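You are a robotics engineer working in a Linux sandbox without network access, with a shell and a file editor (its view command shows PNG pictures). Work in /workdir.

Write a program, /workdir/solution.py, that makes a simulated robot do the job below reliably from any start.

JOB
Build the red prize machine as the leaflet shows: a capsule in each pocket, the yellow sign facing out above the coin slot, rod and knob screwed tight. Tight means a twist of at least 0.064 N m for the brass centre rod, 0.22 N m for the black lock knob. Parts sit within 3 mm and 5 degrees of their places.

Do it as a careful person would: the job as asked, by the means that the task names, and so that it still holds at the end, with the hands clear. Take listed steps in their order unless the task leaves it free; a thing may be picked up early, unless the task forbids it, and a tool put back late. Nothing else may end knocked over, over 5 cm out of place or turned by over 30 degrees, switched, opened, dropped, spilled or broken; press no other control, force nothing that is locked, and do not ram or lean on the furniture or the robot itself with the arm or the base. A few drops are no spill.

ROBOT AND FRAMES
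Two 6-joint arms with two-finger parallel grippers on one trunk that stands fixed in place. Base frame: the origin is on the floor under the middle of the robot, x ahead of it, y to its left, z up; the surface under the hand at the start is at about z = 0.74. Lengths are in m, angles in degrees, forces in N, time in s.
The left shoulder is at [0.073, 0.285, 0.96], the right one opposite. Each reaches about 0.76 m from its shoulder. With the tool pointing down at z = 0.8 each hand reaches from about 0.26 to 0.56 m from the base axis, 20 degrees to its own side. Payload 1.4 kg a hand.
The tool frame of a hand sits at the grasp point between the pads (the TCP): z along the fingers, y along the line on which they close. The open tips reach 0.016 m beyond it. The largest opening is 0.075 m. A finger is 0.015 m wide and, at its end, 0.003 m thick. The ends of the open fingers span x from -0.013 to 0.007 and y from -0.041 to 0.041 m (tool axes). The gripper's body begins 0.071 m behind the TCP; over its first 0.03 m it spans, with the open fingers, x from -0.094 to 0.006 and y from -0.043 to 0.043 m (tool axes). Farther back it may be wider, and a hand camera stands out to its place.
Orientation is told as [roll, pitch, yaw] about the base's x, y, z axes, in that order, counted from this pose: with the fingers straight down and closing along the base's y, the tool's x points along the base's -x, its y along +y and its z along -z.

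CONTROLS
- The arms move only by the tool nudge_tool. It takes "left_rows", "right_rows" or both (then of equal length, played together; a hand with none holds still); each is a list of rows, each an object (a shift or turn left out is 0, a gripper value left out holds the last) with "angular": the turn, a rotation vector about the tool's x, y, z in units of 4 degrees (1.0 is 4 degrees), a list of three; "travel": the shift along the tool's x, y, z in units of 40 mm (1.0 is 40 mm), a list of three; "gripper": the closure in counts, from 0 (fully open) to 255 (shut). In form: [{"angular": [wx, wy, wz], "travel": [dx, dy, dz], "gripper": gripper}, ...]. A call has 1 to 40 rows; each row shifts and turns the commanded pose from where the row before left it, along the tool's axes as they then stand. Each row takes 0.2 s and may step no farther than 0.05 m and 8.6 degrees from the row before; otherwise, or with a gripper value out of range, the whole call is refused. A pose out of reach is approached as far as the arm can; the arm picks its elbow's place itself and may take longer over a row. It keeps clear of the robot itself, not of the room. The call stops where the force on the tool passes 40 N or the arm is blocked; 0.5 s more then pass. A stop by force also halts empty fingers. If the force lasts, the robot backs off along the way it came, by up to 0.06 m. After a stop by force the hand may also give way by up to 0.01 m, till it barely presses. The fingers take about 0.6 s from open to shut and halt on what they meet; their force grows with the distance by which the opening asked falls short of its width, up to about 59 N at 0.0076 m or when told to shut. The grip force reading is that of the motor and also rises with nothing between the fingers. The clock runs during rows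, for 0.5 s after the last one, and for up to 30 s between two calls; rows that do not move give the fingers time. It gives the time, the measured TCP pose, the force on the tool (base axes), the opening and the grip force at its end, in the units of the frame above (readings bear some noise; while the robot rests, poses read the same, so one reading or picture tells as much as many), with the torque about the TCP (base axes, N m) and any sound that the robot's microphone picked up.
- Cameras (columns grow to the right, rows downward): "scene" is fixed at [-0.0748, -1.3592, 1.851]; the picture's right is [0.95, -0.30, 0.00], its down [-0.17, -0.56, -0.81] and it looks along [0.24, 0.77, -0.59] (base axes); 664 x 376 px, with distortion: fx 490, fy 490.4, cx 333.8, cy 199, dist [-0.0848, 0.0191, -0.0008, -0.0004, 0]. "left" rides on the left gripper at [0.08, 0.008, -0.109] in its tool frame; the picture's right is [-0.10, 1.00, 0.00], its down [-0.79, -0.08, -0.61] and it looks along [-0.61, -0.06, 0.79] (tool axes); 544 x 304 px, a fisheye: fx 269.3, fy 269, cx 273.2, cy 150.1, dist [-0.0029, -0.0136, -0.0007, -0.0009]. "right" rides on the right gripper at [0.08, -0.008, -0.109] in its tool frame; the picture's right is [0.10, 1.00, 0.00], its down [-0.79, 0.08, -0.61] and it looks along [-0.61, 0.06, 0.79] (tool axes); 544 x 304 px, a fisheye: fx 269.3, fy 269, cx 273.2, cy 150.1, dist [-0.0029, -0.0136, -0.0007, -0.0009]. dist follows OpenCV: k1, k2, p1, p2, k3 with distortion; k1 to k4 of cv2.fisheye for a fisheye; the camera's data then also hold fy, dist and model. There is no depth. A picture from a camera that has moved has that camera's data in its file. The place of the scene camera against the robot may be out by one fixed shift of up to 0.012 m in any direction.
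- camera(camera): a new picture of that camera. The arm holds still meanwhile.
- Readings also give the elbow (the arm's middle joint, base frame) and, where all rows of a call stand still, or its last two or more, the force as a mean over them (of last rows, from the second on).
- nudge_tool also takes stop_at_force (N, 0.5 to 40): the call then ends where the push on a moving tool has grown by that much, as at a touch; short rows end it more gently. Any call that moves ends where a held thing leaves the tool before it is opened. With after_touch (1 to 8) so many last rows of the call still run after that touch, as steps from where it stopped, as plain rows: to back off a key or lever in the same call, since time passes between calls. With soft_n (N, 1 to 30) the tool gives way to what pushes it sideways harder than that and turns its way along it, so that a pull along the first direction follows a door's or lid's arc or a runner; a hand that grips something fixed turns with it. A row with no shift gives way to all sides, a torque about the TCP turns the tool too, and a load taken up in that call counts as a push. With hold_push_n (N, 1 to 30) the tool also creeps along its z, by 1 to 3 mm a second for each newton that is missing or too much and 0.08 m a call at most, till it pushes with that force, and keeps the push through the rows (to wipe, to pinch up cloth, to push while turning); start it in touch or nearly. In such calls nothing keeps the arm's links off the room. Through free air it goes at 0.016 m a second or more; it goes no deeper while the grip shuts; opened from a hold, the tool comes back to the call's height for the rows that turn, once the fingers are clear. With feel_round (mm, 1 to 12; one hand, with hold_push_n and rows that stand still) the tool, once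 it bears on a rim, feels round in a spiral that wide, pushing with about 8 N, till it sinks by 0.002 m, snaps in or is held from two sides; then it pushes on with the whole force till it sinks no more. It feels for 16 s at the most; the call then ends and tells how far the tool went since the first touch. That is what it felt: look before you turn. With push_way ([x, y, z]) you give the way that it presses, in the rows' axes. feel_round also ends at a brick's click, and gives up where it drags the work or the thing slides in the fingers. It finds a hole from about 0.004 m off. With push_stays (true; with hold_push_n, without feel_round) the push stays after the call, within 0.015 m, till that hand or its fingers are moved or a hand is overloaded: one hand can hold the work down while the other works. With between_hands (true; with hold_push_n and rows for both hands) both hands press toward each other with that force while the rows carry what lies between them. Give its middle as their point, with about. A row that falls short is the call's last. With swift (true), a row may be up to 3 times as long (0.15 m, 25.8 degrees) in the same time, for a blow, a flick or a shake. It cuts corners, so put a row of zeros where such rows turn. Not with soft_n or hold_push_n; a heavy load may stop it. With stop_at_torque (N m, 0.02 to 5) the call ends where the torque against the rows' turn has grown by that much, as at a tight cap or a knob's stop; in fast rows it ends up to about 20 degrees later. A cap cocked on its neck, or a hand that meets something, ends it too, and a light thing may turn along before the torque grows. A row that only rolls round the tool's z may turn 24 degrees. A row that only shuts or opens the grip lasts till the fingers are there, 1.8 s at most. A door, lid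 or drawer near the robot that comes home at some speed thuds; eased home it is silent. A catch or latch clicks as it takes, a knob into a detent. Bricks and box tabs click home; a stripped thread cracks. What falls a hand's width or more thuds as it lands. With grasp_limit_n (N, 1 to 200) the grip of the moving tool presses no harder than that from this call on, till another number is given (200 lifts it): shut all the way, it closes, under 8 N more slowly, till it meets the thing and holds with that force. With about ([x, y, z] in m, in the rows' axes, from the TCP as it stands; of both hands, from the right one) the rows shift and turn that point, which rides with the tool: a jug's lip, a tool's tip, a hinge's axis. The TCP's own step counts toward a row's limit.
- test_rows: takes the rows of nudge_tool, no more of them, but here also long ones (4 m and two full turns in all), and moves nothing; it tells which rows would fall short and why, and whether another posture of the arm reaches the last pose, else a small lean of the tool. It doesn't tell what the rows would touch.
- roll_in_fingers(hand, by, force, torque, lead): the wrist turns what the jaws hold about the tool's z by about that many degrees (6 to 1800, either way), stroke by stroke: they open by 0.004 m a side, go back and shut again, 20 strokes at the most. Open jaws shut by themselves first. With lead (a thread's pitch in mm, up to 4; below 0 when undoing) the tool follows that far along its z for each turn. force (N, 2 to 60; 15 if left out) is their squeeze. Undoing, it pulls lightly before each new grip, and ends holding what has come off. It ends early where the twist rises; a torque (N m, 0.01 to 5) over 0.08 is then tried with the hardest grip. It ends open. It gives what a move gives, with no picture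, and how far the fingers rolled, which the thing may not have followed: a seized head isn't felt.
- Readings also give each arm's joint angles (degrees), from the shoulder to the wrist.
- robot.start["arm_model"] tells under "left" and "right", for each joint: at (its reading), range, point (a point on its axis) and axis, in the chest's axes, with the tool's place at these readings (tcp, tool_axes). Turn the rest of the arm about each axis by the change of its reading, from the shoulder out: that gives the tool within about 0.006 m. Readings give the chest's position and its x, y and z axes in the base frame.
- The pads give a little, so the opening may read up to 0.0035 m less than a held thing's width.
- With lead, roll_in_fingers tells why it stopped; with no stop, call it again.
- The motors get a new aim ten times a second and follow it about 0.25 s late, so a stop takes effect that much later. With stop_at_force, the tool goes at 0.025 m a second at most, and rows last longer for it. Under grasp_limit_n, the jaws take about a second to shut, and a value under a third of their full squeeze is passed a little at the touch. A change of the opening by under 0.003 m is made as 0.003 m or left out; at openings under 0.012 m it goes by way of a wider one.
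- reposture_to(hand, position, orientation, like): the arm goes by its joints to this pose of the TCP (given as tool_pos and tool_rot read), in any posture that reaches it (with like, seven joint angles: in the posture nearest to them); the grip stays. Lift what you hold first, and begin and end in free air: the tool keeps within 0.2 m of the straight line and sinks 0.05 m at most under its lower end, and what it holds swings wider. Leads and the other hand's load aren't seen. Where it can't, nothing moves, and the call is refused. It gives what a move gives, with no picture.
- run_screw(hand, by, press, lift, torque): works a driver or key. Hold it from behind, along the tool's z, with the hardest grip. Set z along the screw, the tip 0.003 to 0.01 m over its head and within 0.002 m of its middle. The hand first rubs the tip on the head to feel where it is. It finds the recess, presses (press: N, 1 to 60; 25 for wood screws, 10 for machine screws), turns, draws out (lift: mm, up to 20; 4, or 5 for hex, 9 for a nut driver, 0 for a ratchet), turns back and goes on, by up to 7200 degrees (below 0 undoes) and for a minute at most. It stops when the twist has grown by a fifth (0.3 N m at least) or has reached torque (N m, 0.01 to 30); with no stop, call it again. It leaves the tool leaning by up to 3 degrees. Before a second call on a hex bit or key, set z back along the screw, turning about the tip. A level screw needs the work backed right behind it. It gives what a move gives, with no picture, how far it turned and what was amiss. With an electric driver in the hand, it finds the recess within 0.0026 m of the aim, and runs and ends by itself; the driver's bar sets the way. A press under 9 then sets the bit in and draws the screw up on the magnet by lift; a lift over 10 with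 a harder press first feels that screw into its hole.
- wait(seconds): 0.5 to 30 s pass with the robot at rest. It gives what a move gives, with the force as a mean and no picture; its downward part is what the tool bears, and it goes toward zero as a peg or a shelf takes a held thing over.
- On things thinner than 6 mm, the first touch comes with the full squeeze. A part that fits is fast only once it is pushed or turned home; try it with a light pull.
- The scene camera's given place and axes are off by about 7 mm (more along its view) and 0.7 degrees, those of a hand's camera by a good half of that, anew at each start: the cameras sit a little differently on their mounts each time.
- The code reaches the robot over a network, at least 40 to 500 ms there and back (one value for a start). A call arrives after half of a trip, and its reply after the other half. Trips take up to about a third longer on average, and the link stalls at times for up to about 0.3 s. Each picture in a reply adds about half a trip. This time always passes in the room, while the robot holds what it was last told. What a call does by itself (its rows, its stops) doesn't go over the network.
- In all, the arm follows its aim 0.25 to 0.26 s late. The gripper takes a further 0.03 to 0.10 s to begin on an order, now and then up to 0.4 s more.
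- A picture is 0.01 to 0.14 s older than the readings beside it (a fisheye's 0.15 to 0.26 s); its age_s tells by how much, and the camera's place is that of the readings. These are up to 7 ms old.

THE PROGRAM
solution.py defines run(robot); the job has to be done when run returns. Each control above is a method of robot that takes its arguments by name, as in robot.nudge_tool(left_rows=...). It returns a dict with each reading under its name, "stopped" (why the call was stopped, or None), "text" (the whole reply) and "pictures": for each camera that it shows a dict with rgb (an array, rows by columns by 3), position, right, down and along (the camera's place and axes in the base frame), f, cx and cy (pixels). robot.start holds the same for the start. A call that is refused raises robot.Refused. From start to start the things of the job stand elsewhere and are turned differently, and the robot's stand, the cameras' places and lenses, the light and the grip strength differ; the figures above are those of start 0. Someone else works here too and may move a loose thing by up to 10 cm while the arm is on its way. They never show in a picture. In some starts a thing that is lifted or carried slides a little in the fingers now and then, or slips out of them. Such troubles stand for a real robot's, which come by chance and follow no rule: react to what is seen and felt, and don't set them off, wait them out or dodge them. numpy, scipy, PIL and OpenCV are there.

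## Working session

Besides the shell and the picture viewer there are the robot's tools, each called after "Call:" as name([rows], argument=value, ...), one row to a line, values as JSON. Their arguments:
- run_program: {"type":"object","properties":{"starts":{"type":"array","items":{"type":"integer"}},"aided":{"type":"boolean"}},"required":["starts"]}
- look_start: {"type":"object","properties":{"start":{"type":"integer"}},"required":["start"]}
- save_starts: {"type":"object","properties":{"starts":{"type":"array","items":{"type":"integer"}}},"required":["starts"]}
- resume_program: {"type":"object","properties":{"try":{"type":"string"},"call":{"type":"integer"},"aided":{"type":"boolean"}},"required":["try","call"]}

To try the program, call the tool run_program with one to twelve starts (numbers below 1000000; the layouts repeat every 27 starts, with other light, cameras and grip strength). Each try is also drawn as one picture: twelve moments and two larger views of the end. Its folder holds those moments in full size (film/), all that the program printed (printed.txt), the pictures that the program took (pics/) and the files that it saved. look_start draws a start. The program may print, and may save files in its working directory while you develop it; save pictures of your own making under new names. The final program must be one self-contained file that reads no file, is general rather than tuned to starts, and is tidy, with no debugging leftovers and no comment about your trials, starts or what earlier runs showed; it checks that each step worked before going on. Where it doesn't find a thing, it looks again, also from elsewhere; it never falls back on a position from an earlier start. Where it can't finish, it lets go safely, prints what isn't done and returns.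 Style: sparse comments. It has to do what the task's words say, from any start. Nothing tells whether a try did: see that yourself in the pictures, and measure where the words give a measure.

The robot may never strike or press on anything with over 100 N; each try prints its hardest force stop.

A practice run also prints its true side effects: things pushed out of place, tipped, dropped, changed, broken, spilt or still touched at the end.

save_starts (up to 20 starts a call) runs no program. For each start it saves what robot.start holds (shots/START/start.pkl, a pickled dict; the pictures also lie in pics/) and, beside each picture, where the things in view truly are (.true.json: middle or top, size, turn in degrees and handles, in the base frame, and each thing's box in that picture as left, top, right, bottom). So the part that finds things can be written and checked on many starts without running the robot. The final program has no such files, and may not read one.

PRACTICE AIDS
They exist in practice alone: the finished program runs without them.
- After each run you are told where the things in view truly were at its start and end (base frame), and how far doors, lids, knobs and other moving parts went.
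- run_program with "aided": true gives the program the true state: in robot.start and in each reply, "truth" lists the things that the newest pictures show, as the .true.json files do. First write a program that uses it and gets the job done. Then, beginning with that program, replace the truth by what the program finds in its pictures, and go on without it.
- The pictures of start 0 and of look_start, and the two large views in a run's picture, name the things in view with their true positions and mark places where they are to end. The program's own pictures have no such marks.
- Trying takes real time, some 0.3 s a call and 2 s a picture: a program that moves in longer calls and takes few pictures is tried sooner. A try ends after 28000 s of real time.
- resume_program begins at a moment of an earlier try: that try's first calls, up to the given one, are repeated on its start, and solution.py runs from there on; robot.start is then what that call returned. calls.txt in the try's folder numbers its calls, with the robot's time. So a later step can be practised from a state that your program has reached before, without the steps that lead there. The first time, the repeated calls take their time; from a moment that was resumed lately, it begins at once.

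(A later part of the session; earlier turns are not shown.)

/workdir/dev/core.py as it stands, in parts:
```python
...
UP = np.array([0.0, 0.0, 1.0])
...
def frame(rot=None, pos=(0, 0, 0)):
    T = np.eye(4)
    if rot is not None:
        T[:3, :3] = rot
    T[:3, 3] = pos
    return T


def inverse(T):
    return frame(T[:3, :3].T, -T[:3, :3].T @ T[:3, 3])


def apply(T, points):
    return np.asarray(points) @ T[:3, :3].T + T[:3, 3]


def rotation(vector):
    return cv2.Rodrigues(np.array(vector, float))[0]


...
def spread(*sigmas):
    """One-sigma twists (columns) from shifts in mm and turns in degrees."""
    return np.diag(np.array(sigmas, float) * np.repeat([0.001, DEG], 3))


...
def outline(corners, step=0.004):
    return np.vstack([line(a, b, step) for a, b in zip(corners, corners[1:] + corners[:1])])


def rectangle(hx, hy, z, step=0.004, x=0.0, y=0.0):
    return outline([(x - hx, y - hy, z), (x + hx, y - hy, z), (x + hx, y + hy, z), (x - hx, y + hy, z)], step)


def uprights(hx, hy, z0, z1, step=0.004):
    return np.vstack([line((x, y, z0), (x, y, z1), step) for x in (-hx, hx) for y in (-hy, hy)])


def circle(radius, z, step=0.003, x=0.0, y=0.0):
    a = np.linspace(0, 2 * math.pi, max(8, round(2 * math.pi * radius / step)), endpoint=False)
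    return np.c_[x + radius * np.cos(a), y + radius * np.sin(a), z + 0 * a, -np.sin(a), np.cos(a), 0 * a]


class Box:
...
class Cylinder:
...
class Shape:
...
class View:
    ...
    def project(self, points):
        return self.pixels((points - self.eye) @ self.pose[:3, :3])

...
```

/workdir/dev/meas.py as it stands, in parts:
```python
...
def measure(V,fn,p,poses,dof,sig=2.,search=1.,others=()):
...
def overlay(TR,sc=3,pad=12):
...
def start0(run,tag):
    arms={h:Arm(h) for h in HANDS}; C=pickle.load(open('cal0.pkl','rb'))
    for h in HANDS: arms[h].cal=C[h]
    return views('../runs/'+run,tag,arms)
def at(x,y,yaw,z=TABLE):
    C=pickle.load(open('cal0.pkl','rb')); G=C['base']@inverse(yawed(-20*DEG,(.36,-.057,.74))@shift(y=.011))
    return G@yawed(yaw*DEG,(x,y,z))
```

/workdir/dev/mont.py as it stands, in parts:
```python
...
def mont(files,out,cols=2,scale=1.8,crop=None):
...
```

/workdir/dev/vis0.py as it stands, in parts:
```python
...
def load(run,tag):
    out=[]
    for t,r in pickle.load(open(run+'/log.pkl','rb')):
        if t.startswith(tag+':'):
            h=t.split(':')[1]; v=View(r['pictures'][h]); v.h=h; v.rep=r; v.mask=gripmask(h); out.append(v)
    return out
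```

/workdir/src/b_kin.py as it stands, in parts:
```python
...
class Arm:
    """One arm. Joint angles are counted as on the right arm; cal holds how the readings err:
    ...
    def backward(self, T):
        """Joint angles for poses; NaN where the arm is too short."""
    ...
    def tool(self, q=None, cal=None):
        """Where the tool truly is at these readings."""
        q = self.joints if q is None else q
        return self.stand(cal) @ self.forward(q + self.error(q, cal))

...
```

View /tmp/a.png

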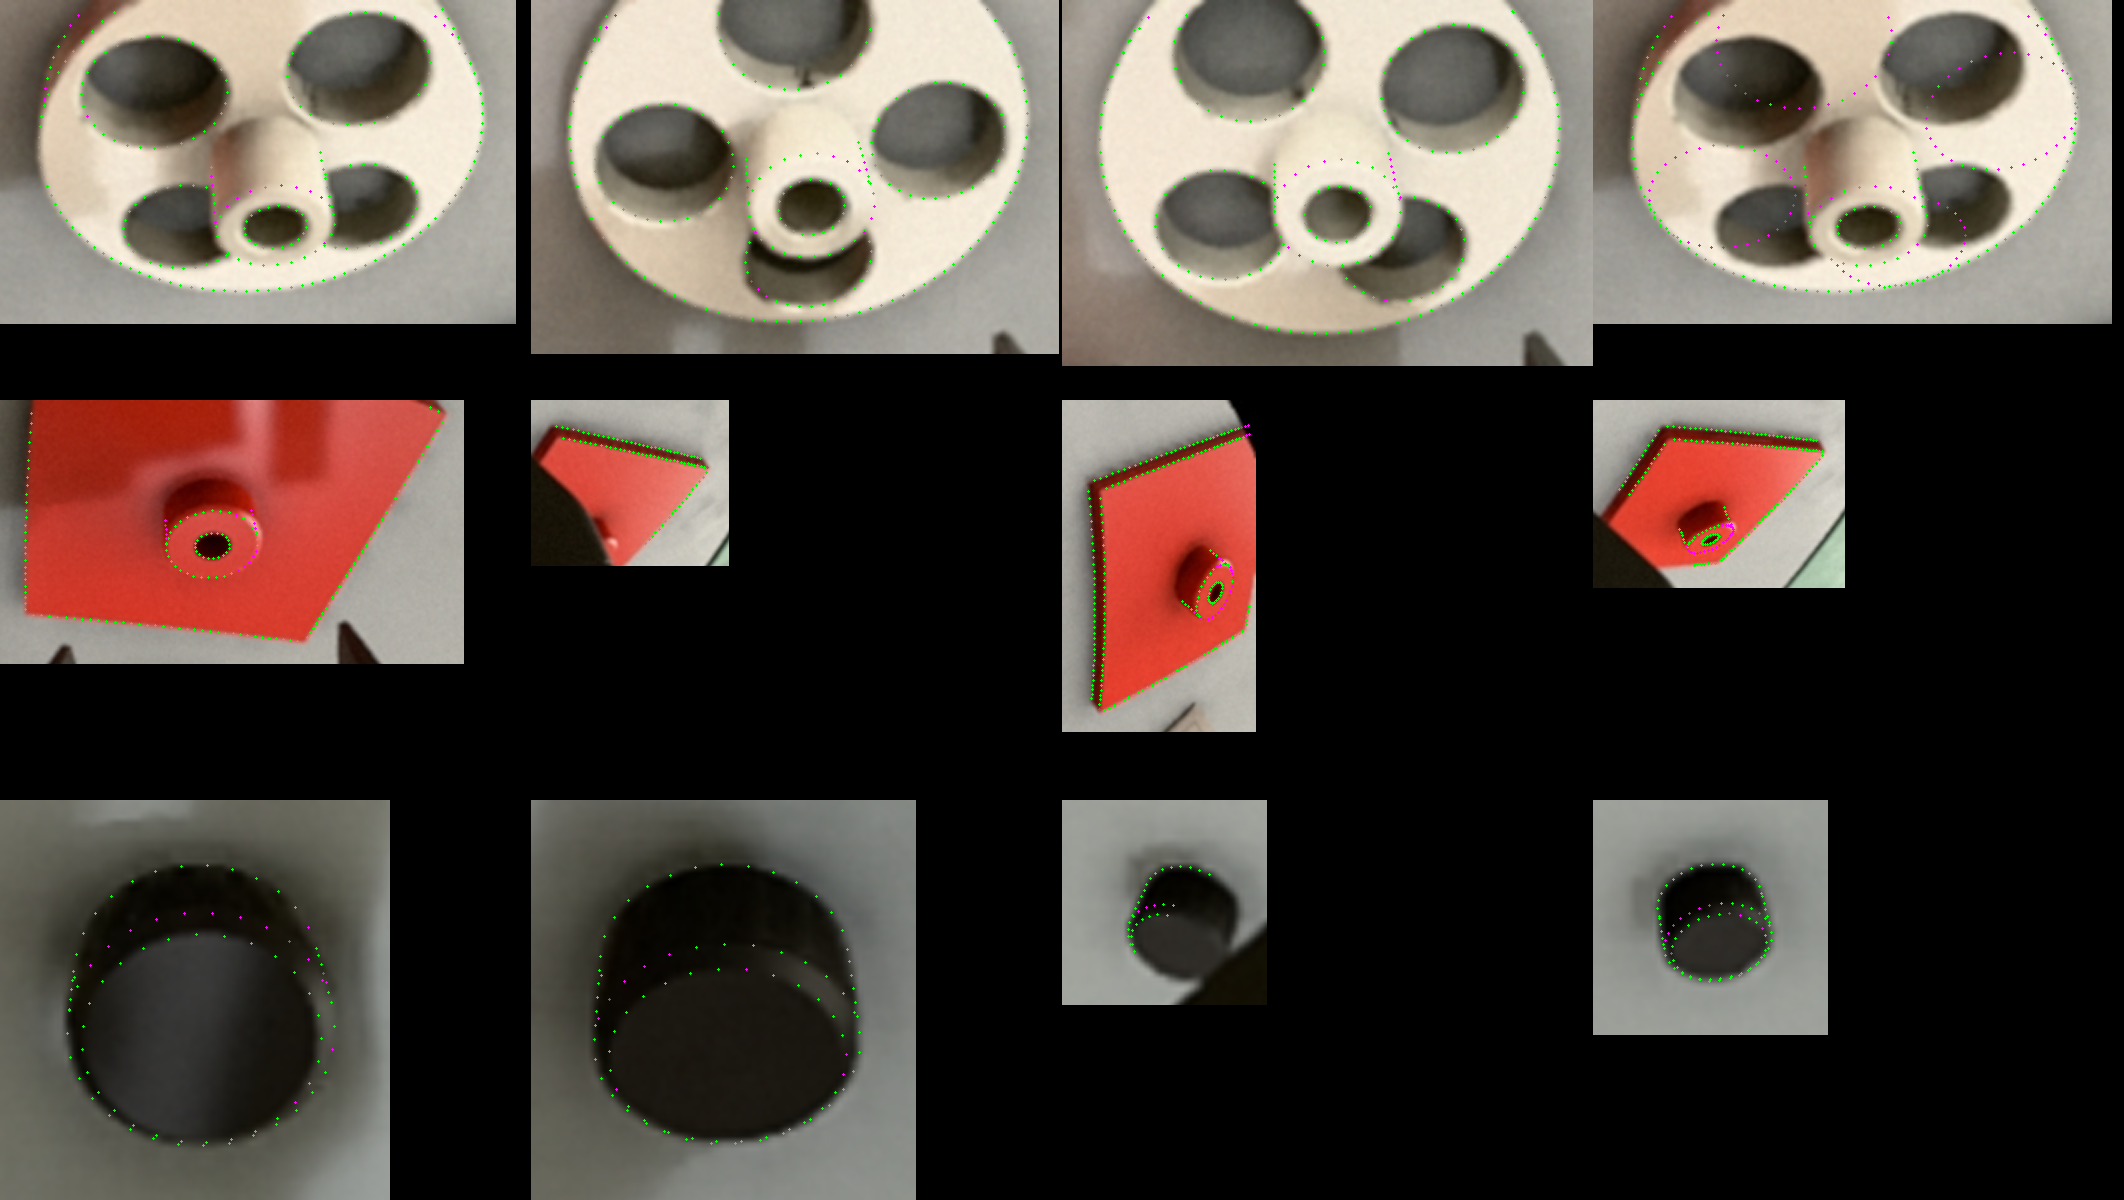

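```bash
cd /workdir/dev; export OPENBLAS_NUM_THREADS=1; cat > me2.py <<'E'
from meas import *
ims=[]
def cross(w,g,d,z):
    P=[]
    for k in range(4):
        R=rotation(UP*k*math.pi/2)
        P+=[tuple(R@p) for p in [(-w,-w,z),(-g,-w,z),(-g,-d,z),(g,-d,z),(g,-w,z)]]
    return outline(P,.002)
def post(w,g,d,H): return Shape([cross(w,g,d,H),uprights(w,w,.03,H,.006)],[Box(w,w,0,H-.0006)])
V=start0('005_start0','post')
V=V[:2]+V[4:]
TR,B=measure(V,post,dict(w=7,g=2.2,d=3.5,H=124),[at(.311,y,-90,.745) for y in(-.196,-.232,-.268,-.304)],spread(2,2,0,.5,.5,2),sig=1); ims+=overlay(TR,4)[:2]
def rod(r,h,r2,H): return Shape([circle(r,h,.002),circle(r2,H,.002),circle(r2,h,.002)],[Cylinder(r,.025,h),Cylinder(r2,h,H)])
V=start0('005_start0','post')
TR,B=measure(V,rod,dict(r=6,h=120,r2=4,H=133),[at(.311,-.34,-90,.745)],spread(2,2,0,.5,.5,0),sig=3); ims2=overlay(TR,6)
def rack(a,b,h): return Shape([rectangle(a,b,h),rectangle(a,b,0)],[Box(a,b,0,h)])
V=start0('005_start0','post')
TR,B=measure(V,rack,dict(a=95,b=25,h=25),[at(.311,-.268,-90)],spread(3,3,0,0,0,1),sig=6,search=2); ims+=overlay(TR,2)[:2]
V=start0('005_start0','pane')+V
TR,B=measure(V,rack,dict(a=65,b=75,h=20),[at(.57,-.215,-118)],spread(3,3,0,0,0,1),sig=6,search=2); ims+=overlay(TR,2)[:4]
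mont(ims,'/tmp/a.png',2,.8)
mont(ims2,'/tmp/b.png',6,.7)
E
python3 me2.py
```

```text
w=6.9(0.0) g=2.1(0.0) d=3.7(0.0) H=123.6(0.7) sup 0.88
[ 324.32 -193.14  745.  ] -89.51242646093675 0.41042016148828847
[ 324.97 -229.7   745.  ] -88.94118743258569 0.4921255351541186
[ 326.4  -265.76  745.  ] -88.34864940275044 0.5379507941512006
[ 325.22 -303.89  745.02] -89.84781155183902 1.177848924677198
r=5.8(0.0) h=120.2(1.1) r2=3.9(0.0) H=133.1(1.0) sup 0.84
[ 324.51 -336.49  745.  ] -88.93966230955762 0.21993929255827455
a=92.2(0.2) b=25.0(6.0) h=32.2(0.6) sup 0.53
[ 316.96 -258.12  740.  ] -89.74662876028677 0.0
a=65.0(6.0) b=71.5(0.1) h=21.7(0.1) sup 0.73
[ 577.27 -210.66  740.  ] -117.4522663177556 0.0
```

View /tmp/a.png

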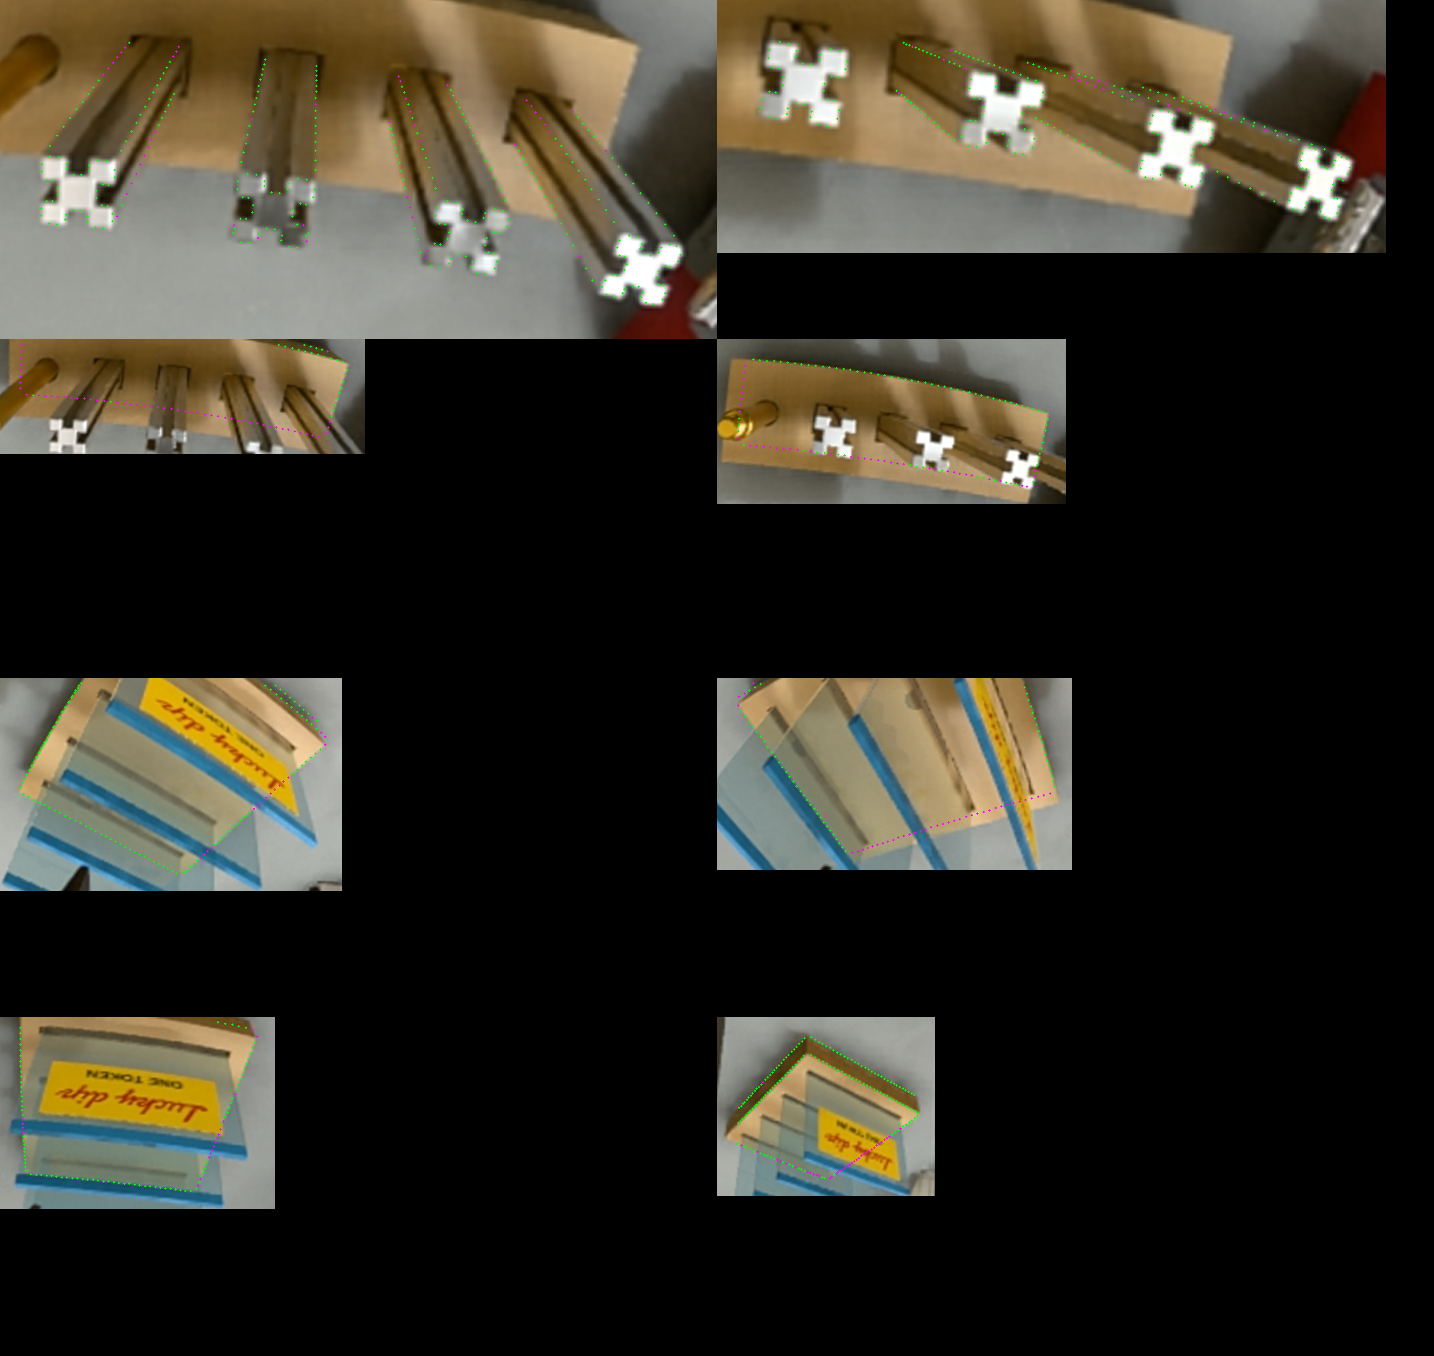

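View /tmp/b.png

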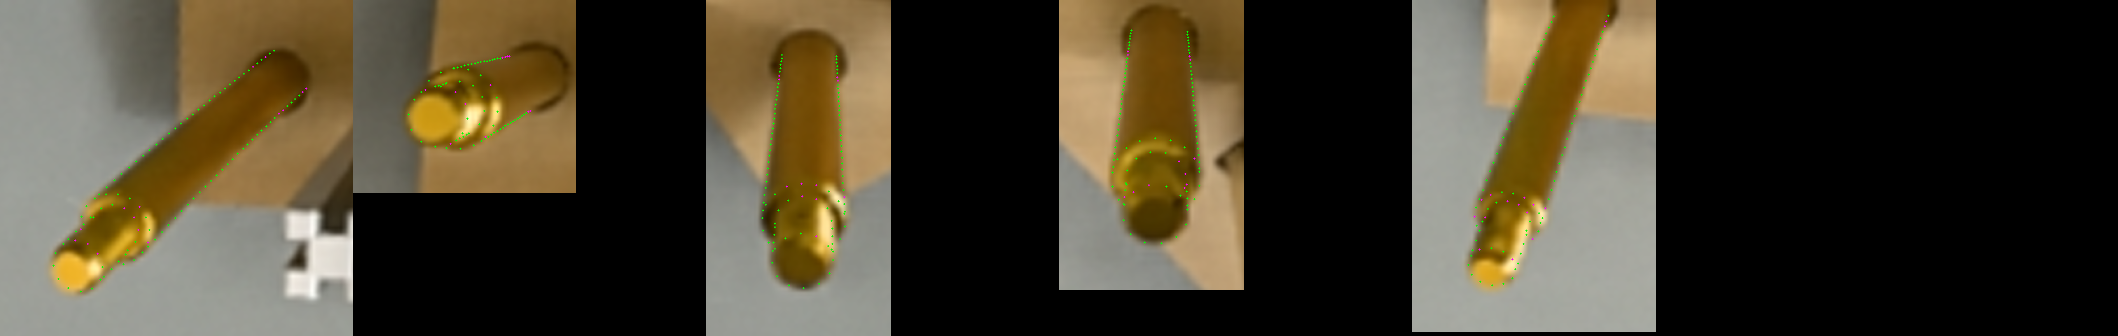

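```bash
cd /workdir/dev; export OPENBLAS_NUM_THREADS=1; cat > me3.py <<'E'
from meas import *
ims=[]
def rack(a,b,h): return Shape([rectangle(a,b,h),rectangle(a,b,0)],[Box(a,b,0,h)])
V=start0('005_start0','post')
TR,B=measure(V,rack,dict(a=96.3,b=31.2,h=31.3),[at(.311,-.268,-90)],spread(3,3,0,0,0,1),sig=6,search=2)
V=start0('005_start0','pane')+V
TR,B=measure(V,rack,dict(a=68.3,b=72.3,h=22.3),[at(.57,-.215,-118)],spread(3,3,0,0,0,1),sig=6,search=2)
def pane(w,t,H,b): return Shape([rectangle(w,t,H),rectangle(w,t,b),uprights(w,t,.02,H)],[Box(w,t,b,H),Box(w,t,0,b,clear=True)])
V=start0('005_start0','pane')
TR,B=measure(V,pane,dict(w=53.1,t=1.5,H=100,b=94),[at(x,y,-118,.745) for x,y in[(.523,-.191),(.554,-.207),(.586,-.224),(.618,-.241)]],spread(1,2,0,2,.2,1),sig=1.5); ims+=overlay(TR,3)
def sign(w,a,b): return Shape([outline([(-w,-.0017,a),(w,-.0017,a),(w,-.0017,b),(-w,-.0017,b)])],[Box(w,.001,a,b,clear=True)])
TR,B=measure(V[::2]+start0('005_start0','post')[:1],sign,dict(w=42.3,a=47.3,b=86.3),[B[0].pose],spread(.3,.3,0,.2,.2,.2),sig=3); ims+=overlay(TR,3)[:2]
def cap(r,h,r2,h2): return Shape([circle(r,0.001,.002),circle(r,h,.002),circle(r2,h2,.002)],[Cylinder(r,0,h)])
V=start0('005_start0','caps')
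TR,B=measure(V,cap,dict(r=13.7,h=12,r2=13.7,h2=20),[at(x,y,0,.744) for x,y in[(.265,.257),(.288,.216),(.311,.175),(.334,.134)]],spread(2,2,0,0,0,0),sig=3); ims+=overlay(TR,4)[:2]
def tray(a,b,h): return Shape([rectangle(a,b,h)],[Box(a,b,0,h)])
TR,B=measure(V,tray,dict(a=99.3,b=29.3,h=10),[at(.2995,.1955,-61)],spread(2,2,0,0,0,1),sig=4); ims+=overlay(TR,2)[2:3]
mont(ims,'/tmp/a.png',2,.9)
E
python3 me3.py
```

```text
a=95.6(0.5) b=30.1(0.2) h=35.6(1.4) sup 0.82
[ 323.02 -263.7   740.  ] -89.25626059389246 0.0
a=66.3(0.1) b=70.7(0.1) h=21.9(0.1) sup 0.82
[ 581.56 -206.55  740.  ] -117.64598525695109 0.0
w=53.0(0.2) t=1.3(0.0) H=100.4(0.5) b=94.1(0.6) sup 0.77
[ 535.37 -177.29  745.06] -117.52290480612221 2.5780230013747643
[ 566.04 -193.27  745.12] -117.37962354580225 3.566332746004672
[ 598.14 -210.49  745.12] -117.31378884493216 3.536675447160307
[ 630.39 -227.21  745.13] -117.06507285509505 3.6463706592262293
w=42.5(0.2) a=46.3(1.0) b=87.4(0.8) sup 1.01
[ 535.1  -178.05  745.05] -117.44915290499883 2.4055557281861097
r=14.1(0.0) h=7.5(0.1) r2=13.8(0.0) h2=21.1(0.1) sup 0.7
[262.65 260.74 744.  ] 1.0592606146767831 0.0
[286.06 219.55 744.  ] 1.0592606146767831 0.0
[309.35 178.76 744.  ] 1.0592606146767831 0.0
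[332.42 137.9  744.  ] 1.0592606146767831 0.0
a=99.1(1.0) b=28.3(0.3) h=10.8(1.9) sup 0.9
[300.62 198.85 740.  ] -60.60367650936928 0.0
```

View /tmp/a.png

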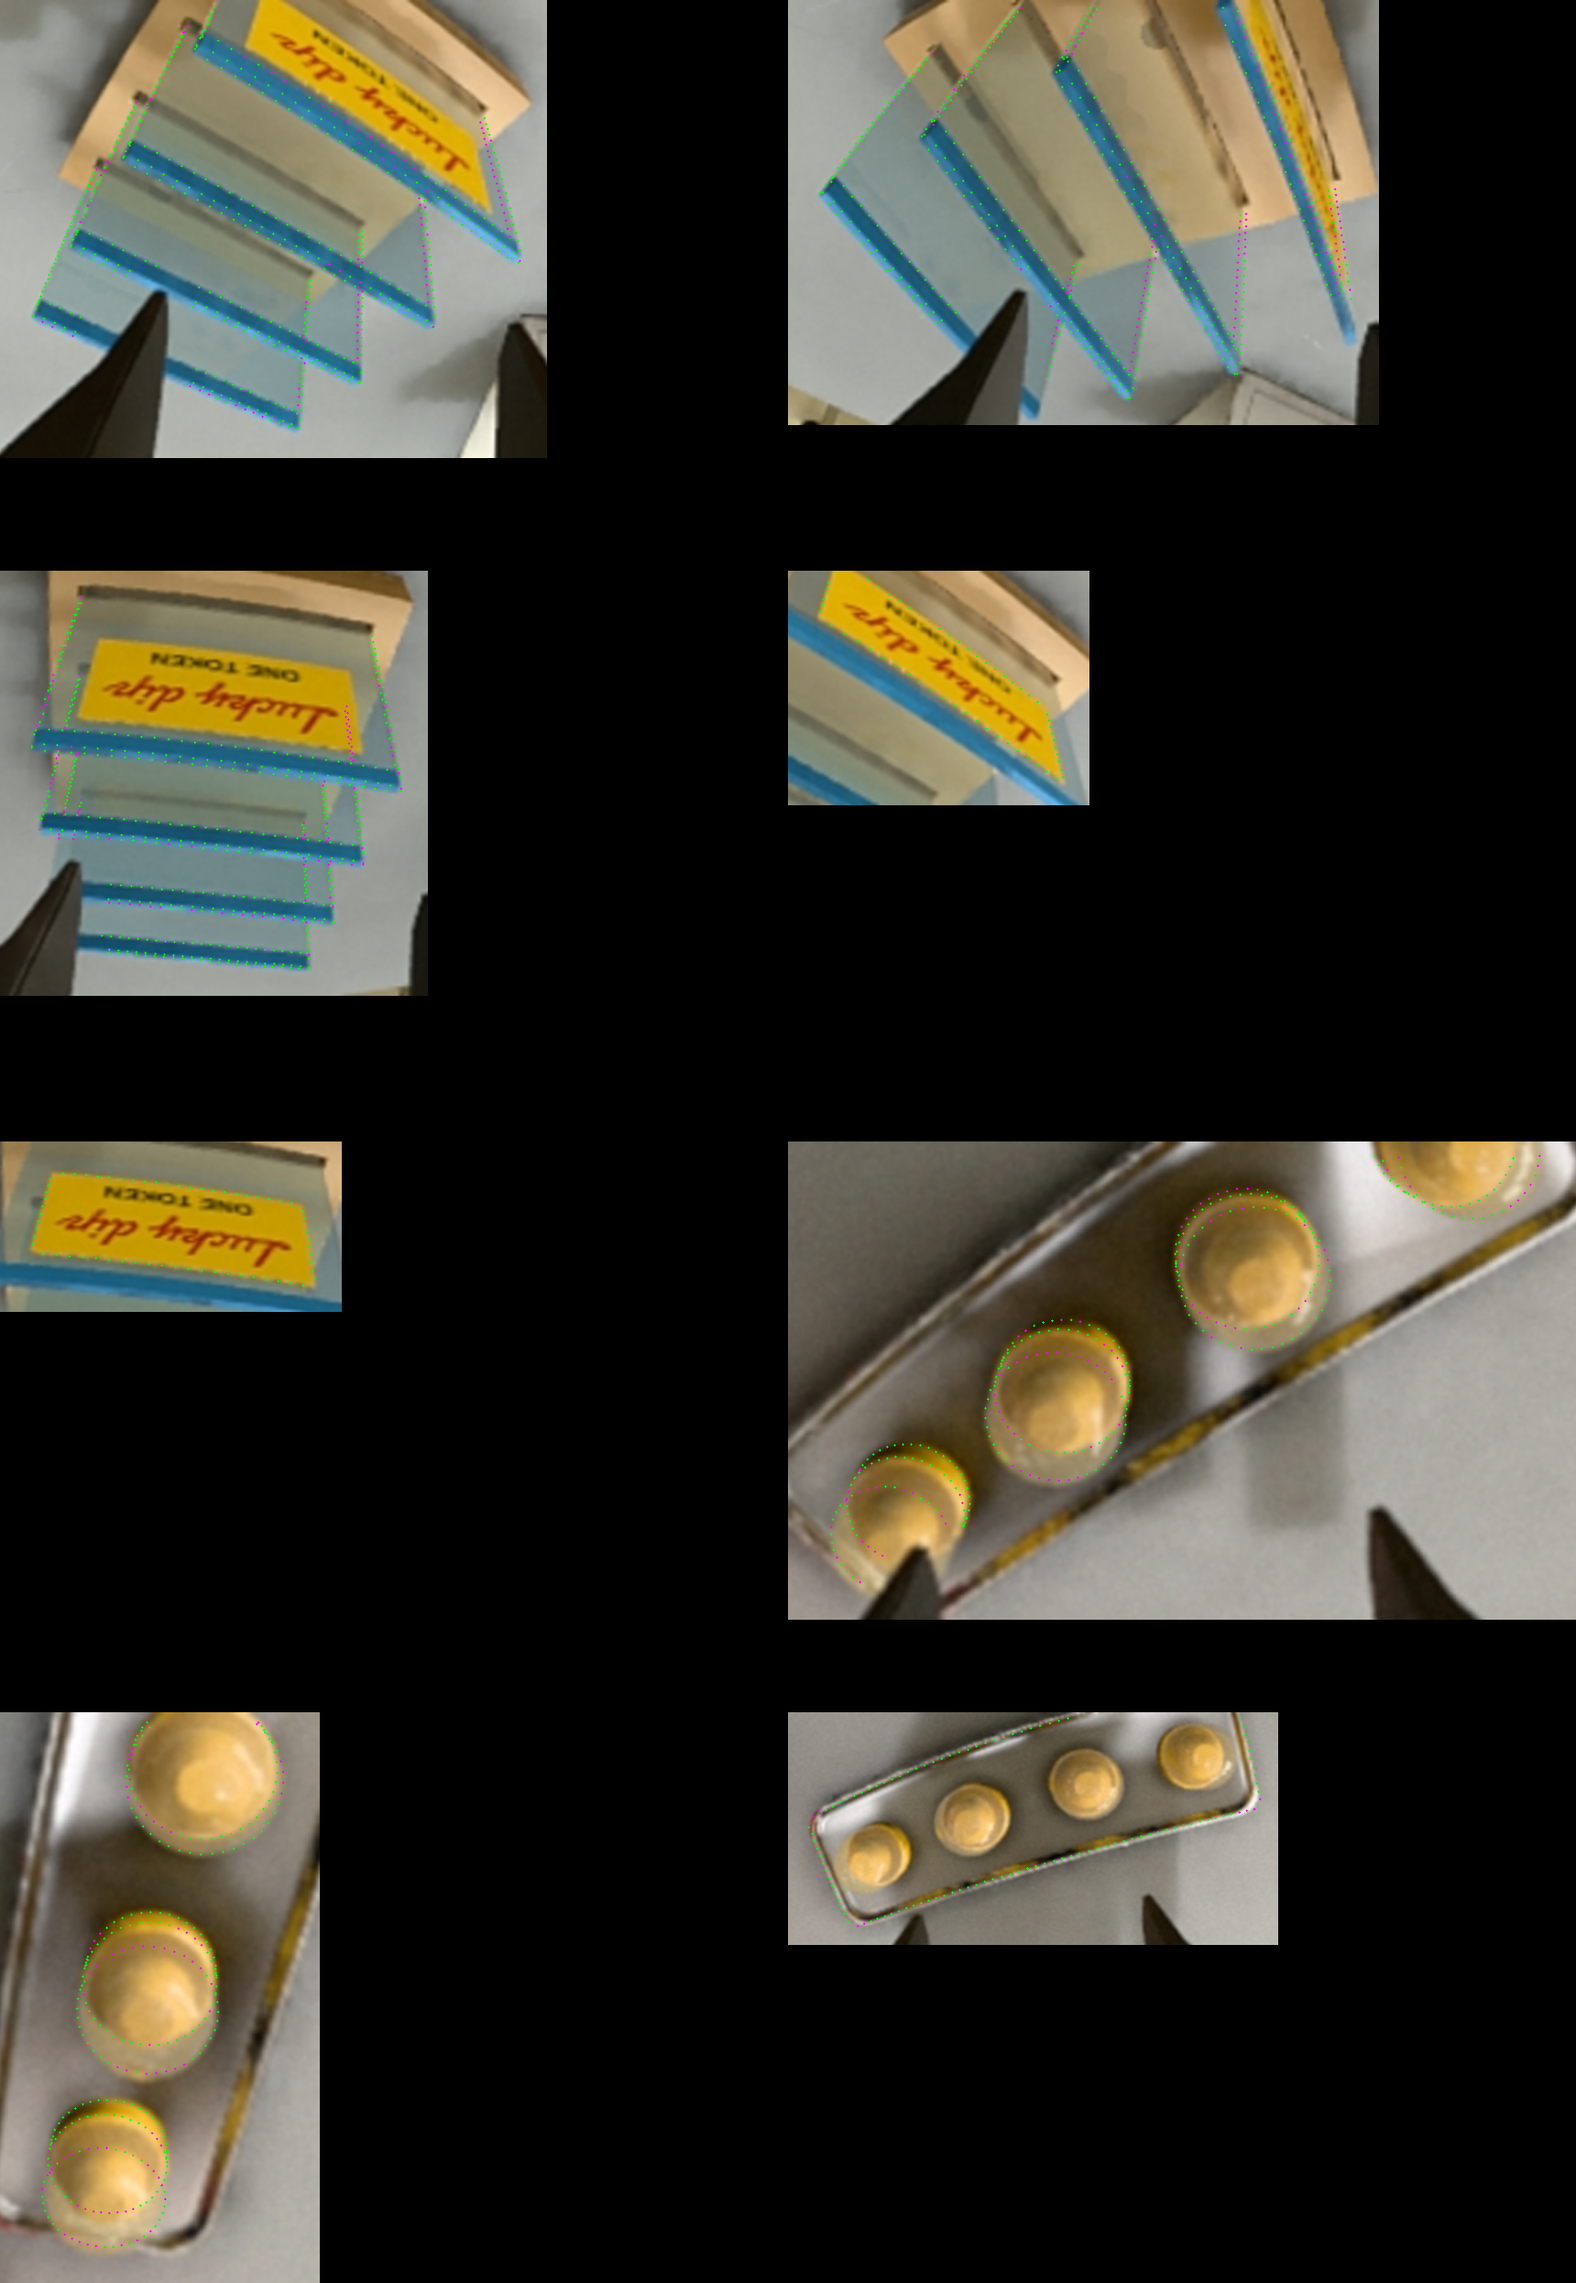

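```bash
cd /workdir/dev; export OPENBLAS_NUM_THREADS=1; cat > me4.py <<'E'
from meas import *
V=start0('005_start0','grip'); C=pickle.load(open('cal0.pkl','rb'))
a=Arm('right'); a.cal=C['right']; ims=[]
for i in (0,2,3,5,6):
    v=V[i]; r=v.rep; q=a.backward(frame(rpy(*r['right_tool_rot']),r['right_tool_pos'])); T=a.tool(q); w=r['right_gripper_width']/2
    sc=3; im=cv2.resize(np.clip((v.rgb[:,:,::-1]/255.)**.55*255,0,255).astype(np.uint8),None,fx=sc,fy=sc,interpolation=cv2.INTER_CUBIC)
    P=lambda p: tuple(int(x) for x in (v.project(apply(T,np.array(p)/1000.))+.5)*sc)
    if i in(2,5):
        y=-w*1000
        y=y if np.linalg.norm(apply(T,[0,y/1000,0])-v.eye)<np.linalg.norm(apply(T,[0,-y/1000,0])-v.eye) else -y
        for x in range(-100,101,20):
            for z in range(-160,21,20): cv2.circle(im,P([x,y,z]),2,(0,0,255) if x==0 or z==0 else (0,255,0),-1)
    else:
        for y in range(-80,81,20):
            for z in range(-160,21,20): cv2.circle(im,P([0,y,z]),2,(0,0,255) if y==0 or z==0 else (0,255,0),-1)
    print(i,w,apply(inverse(T),v.eye)*1000)
    ims.append(im[0:800,350:1300])
mont(ims[:4],'/tmp/a.png',2,1)
E
python3 me4.py
```

```text
0 0.03755 [-22.18 374.49 -18.77]
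2 0.03755 [-370.12  -13.32  -29.63]
3 0.03755 [-251.38 -269.6   -26.81]
5 0.0 [-368.59  -18.75  -24.65]
6 0.0 [-19.2  373.59 -22.26]
```

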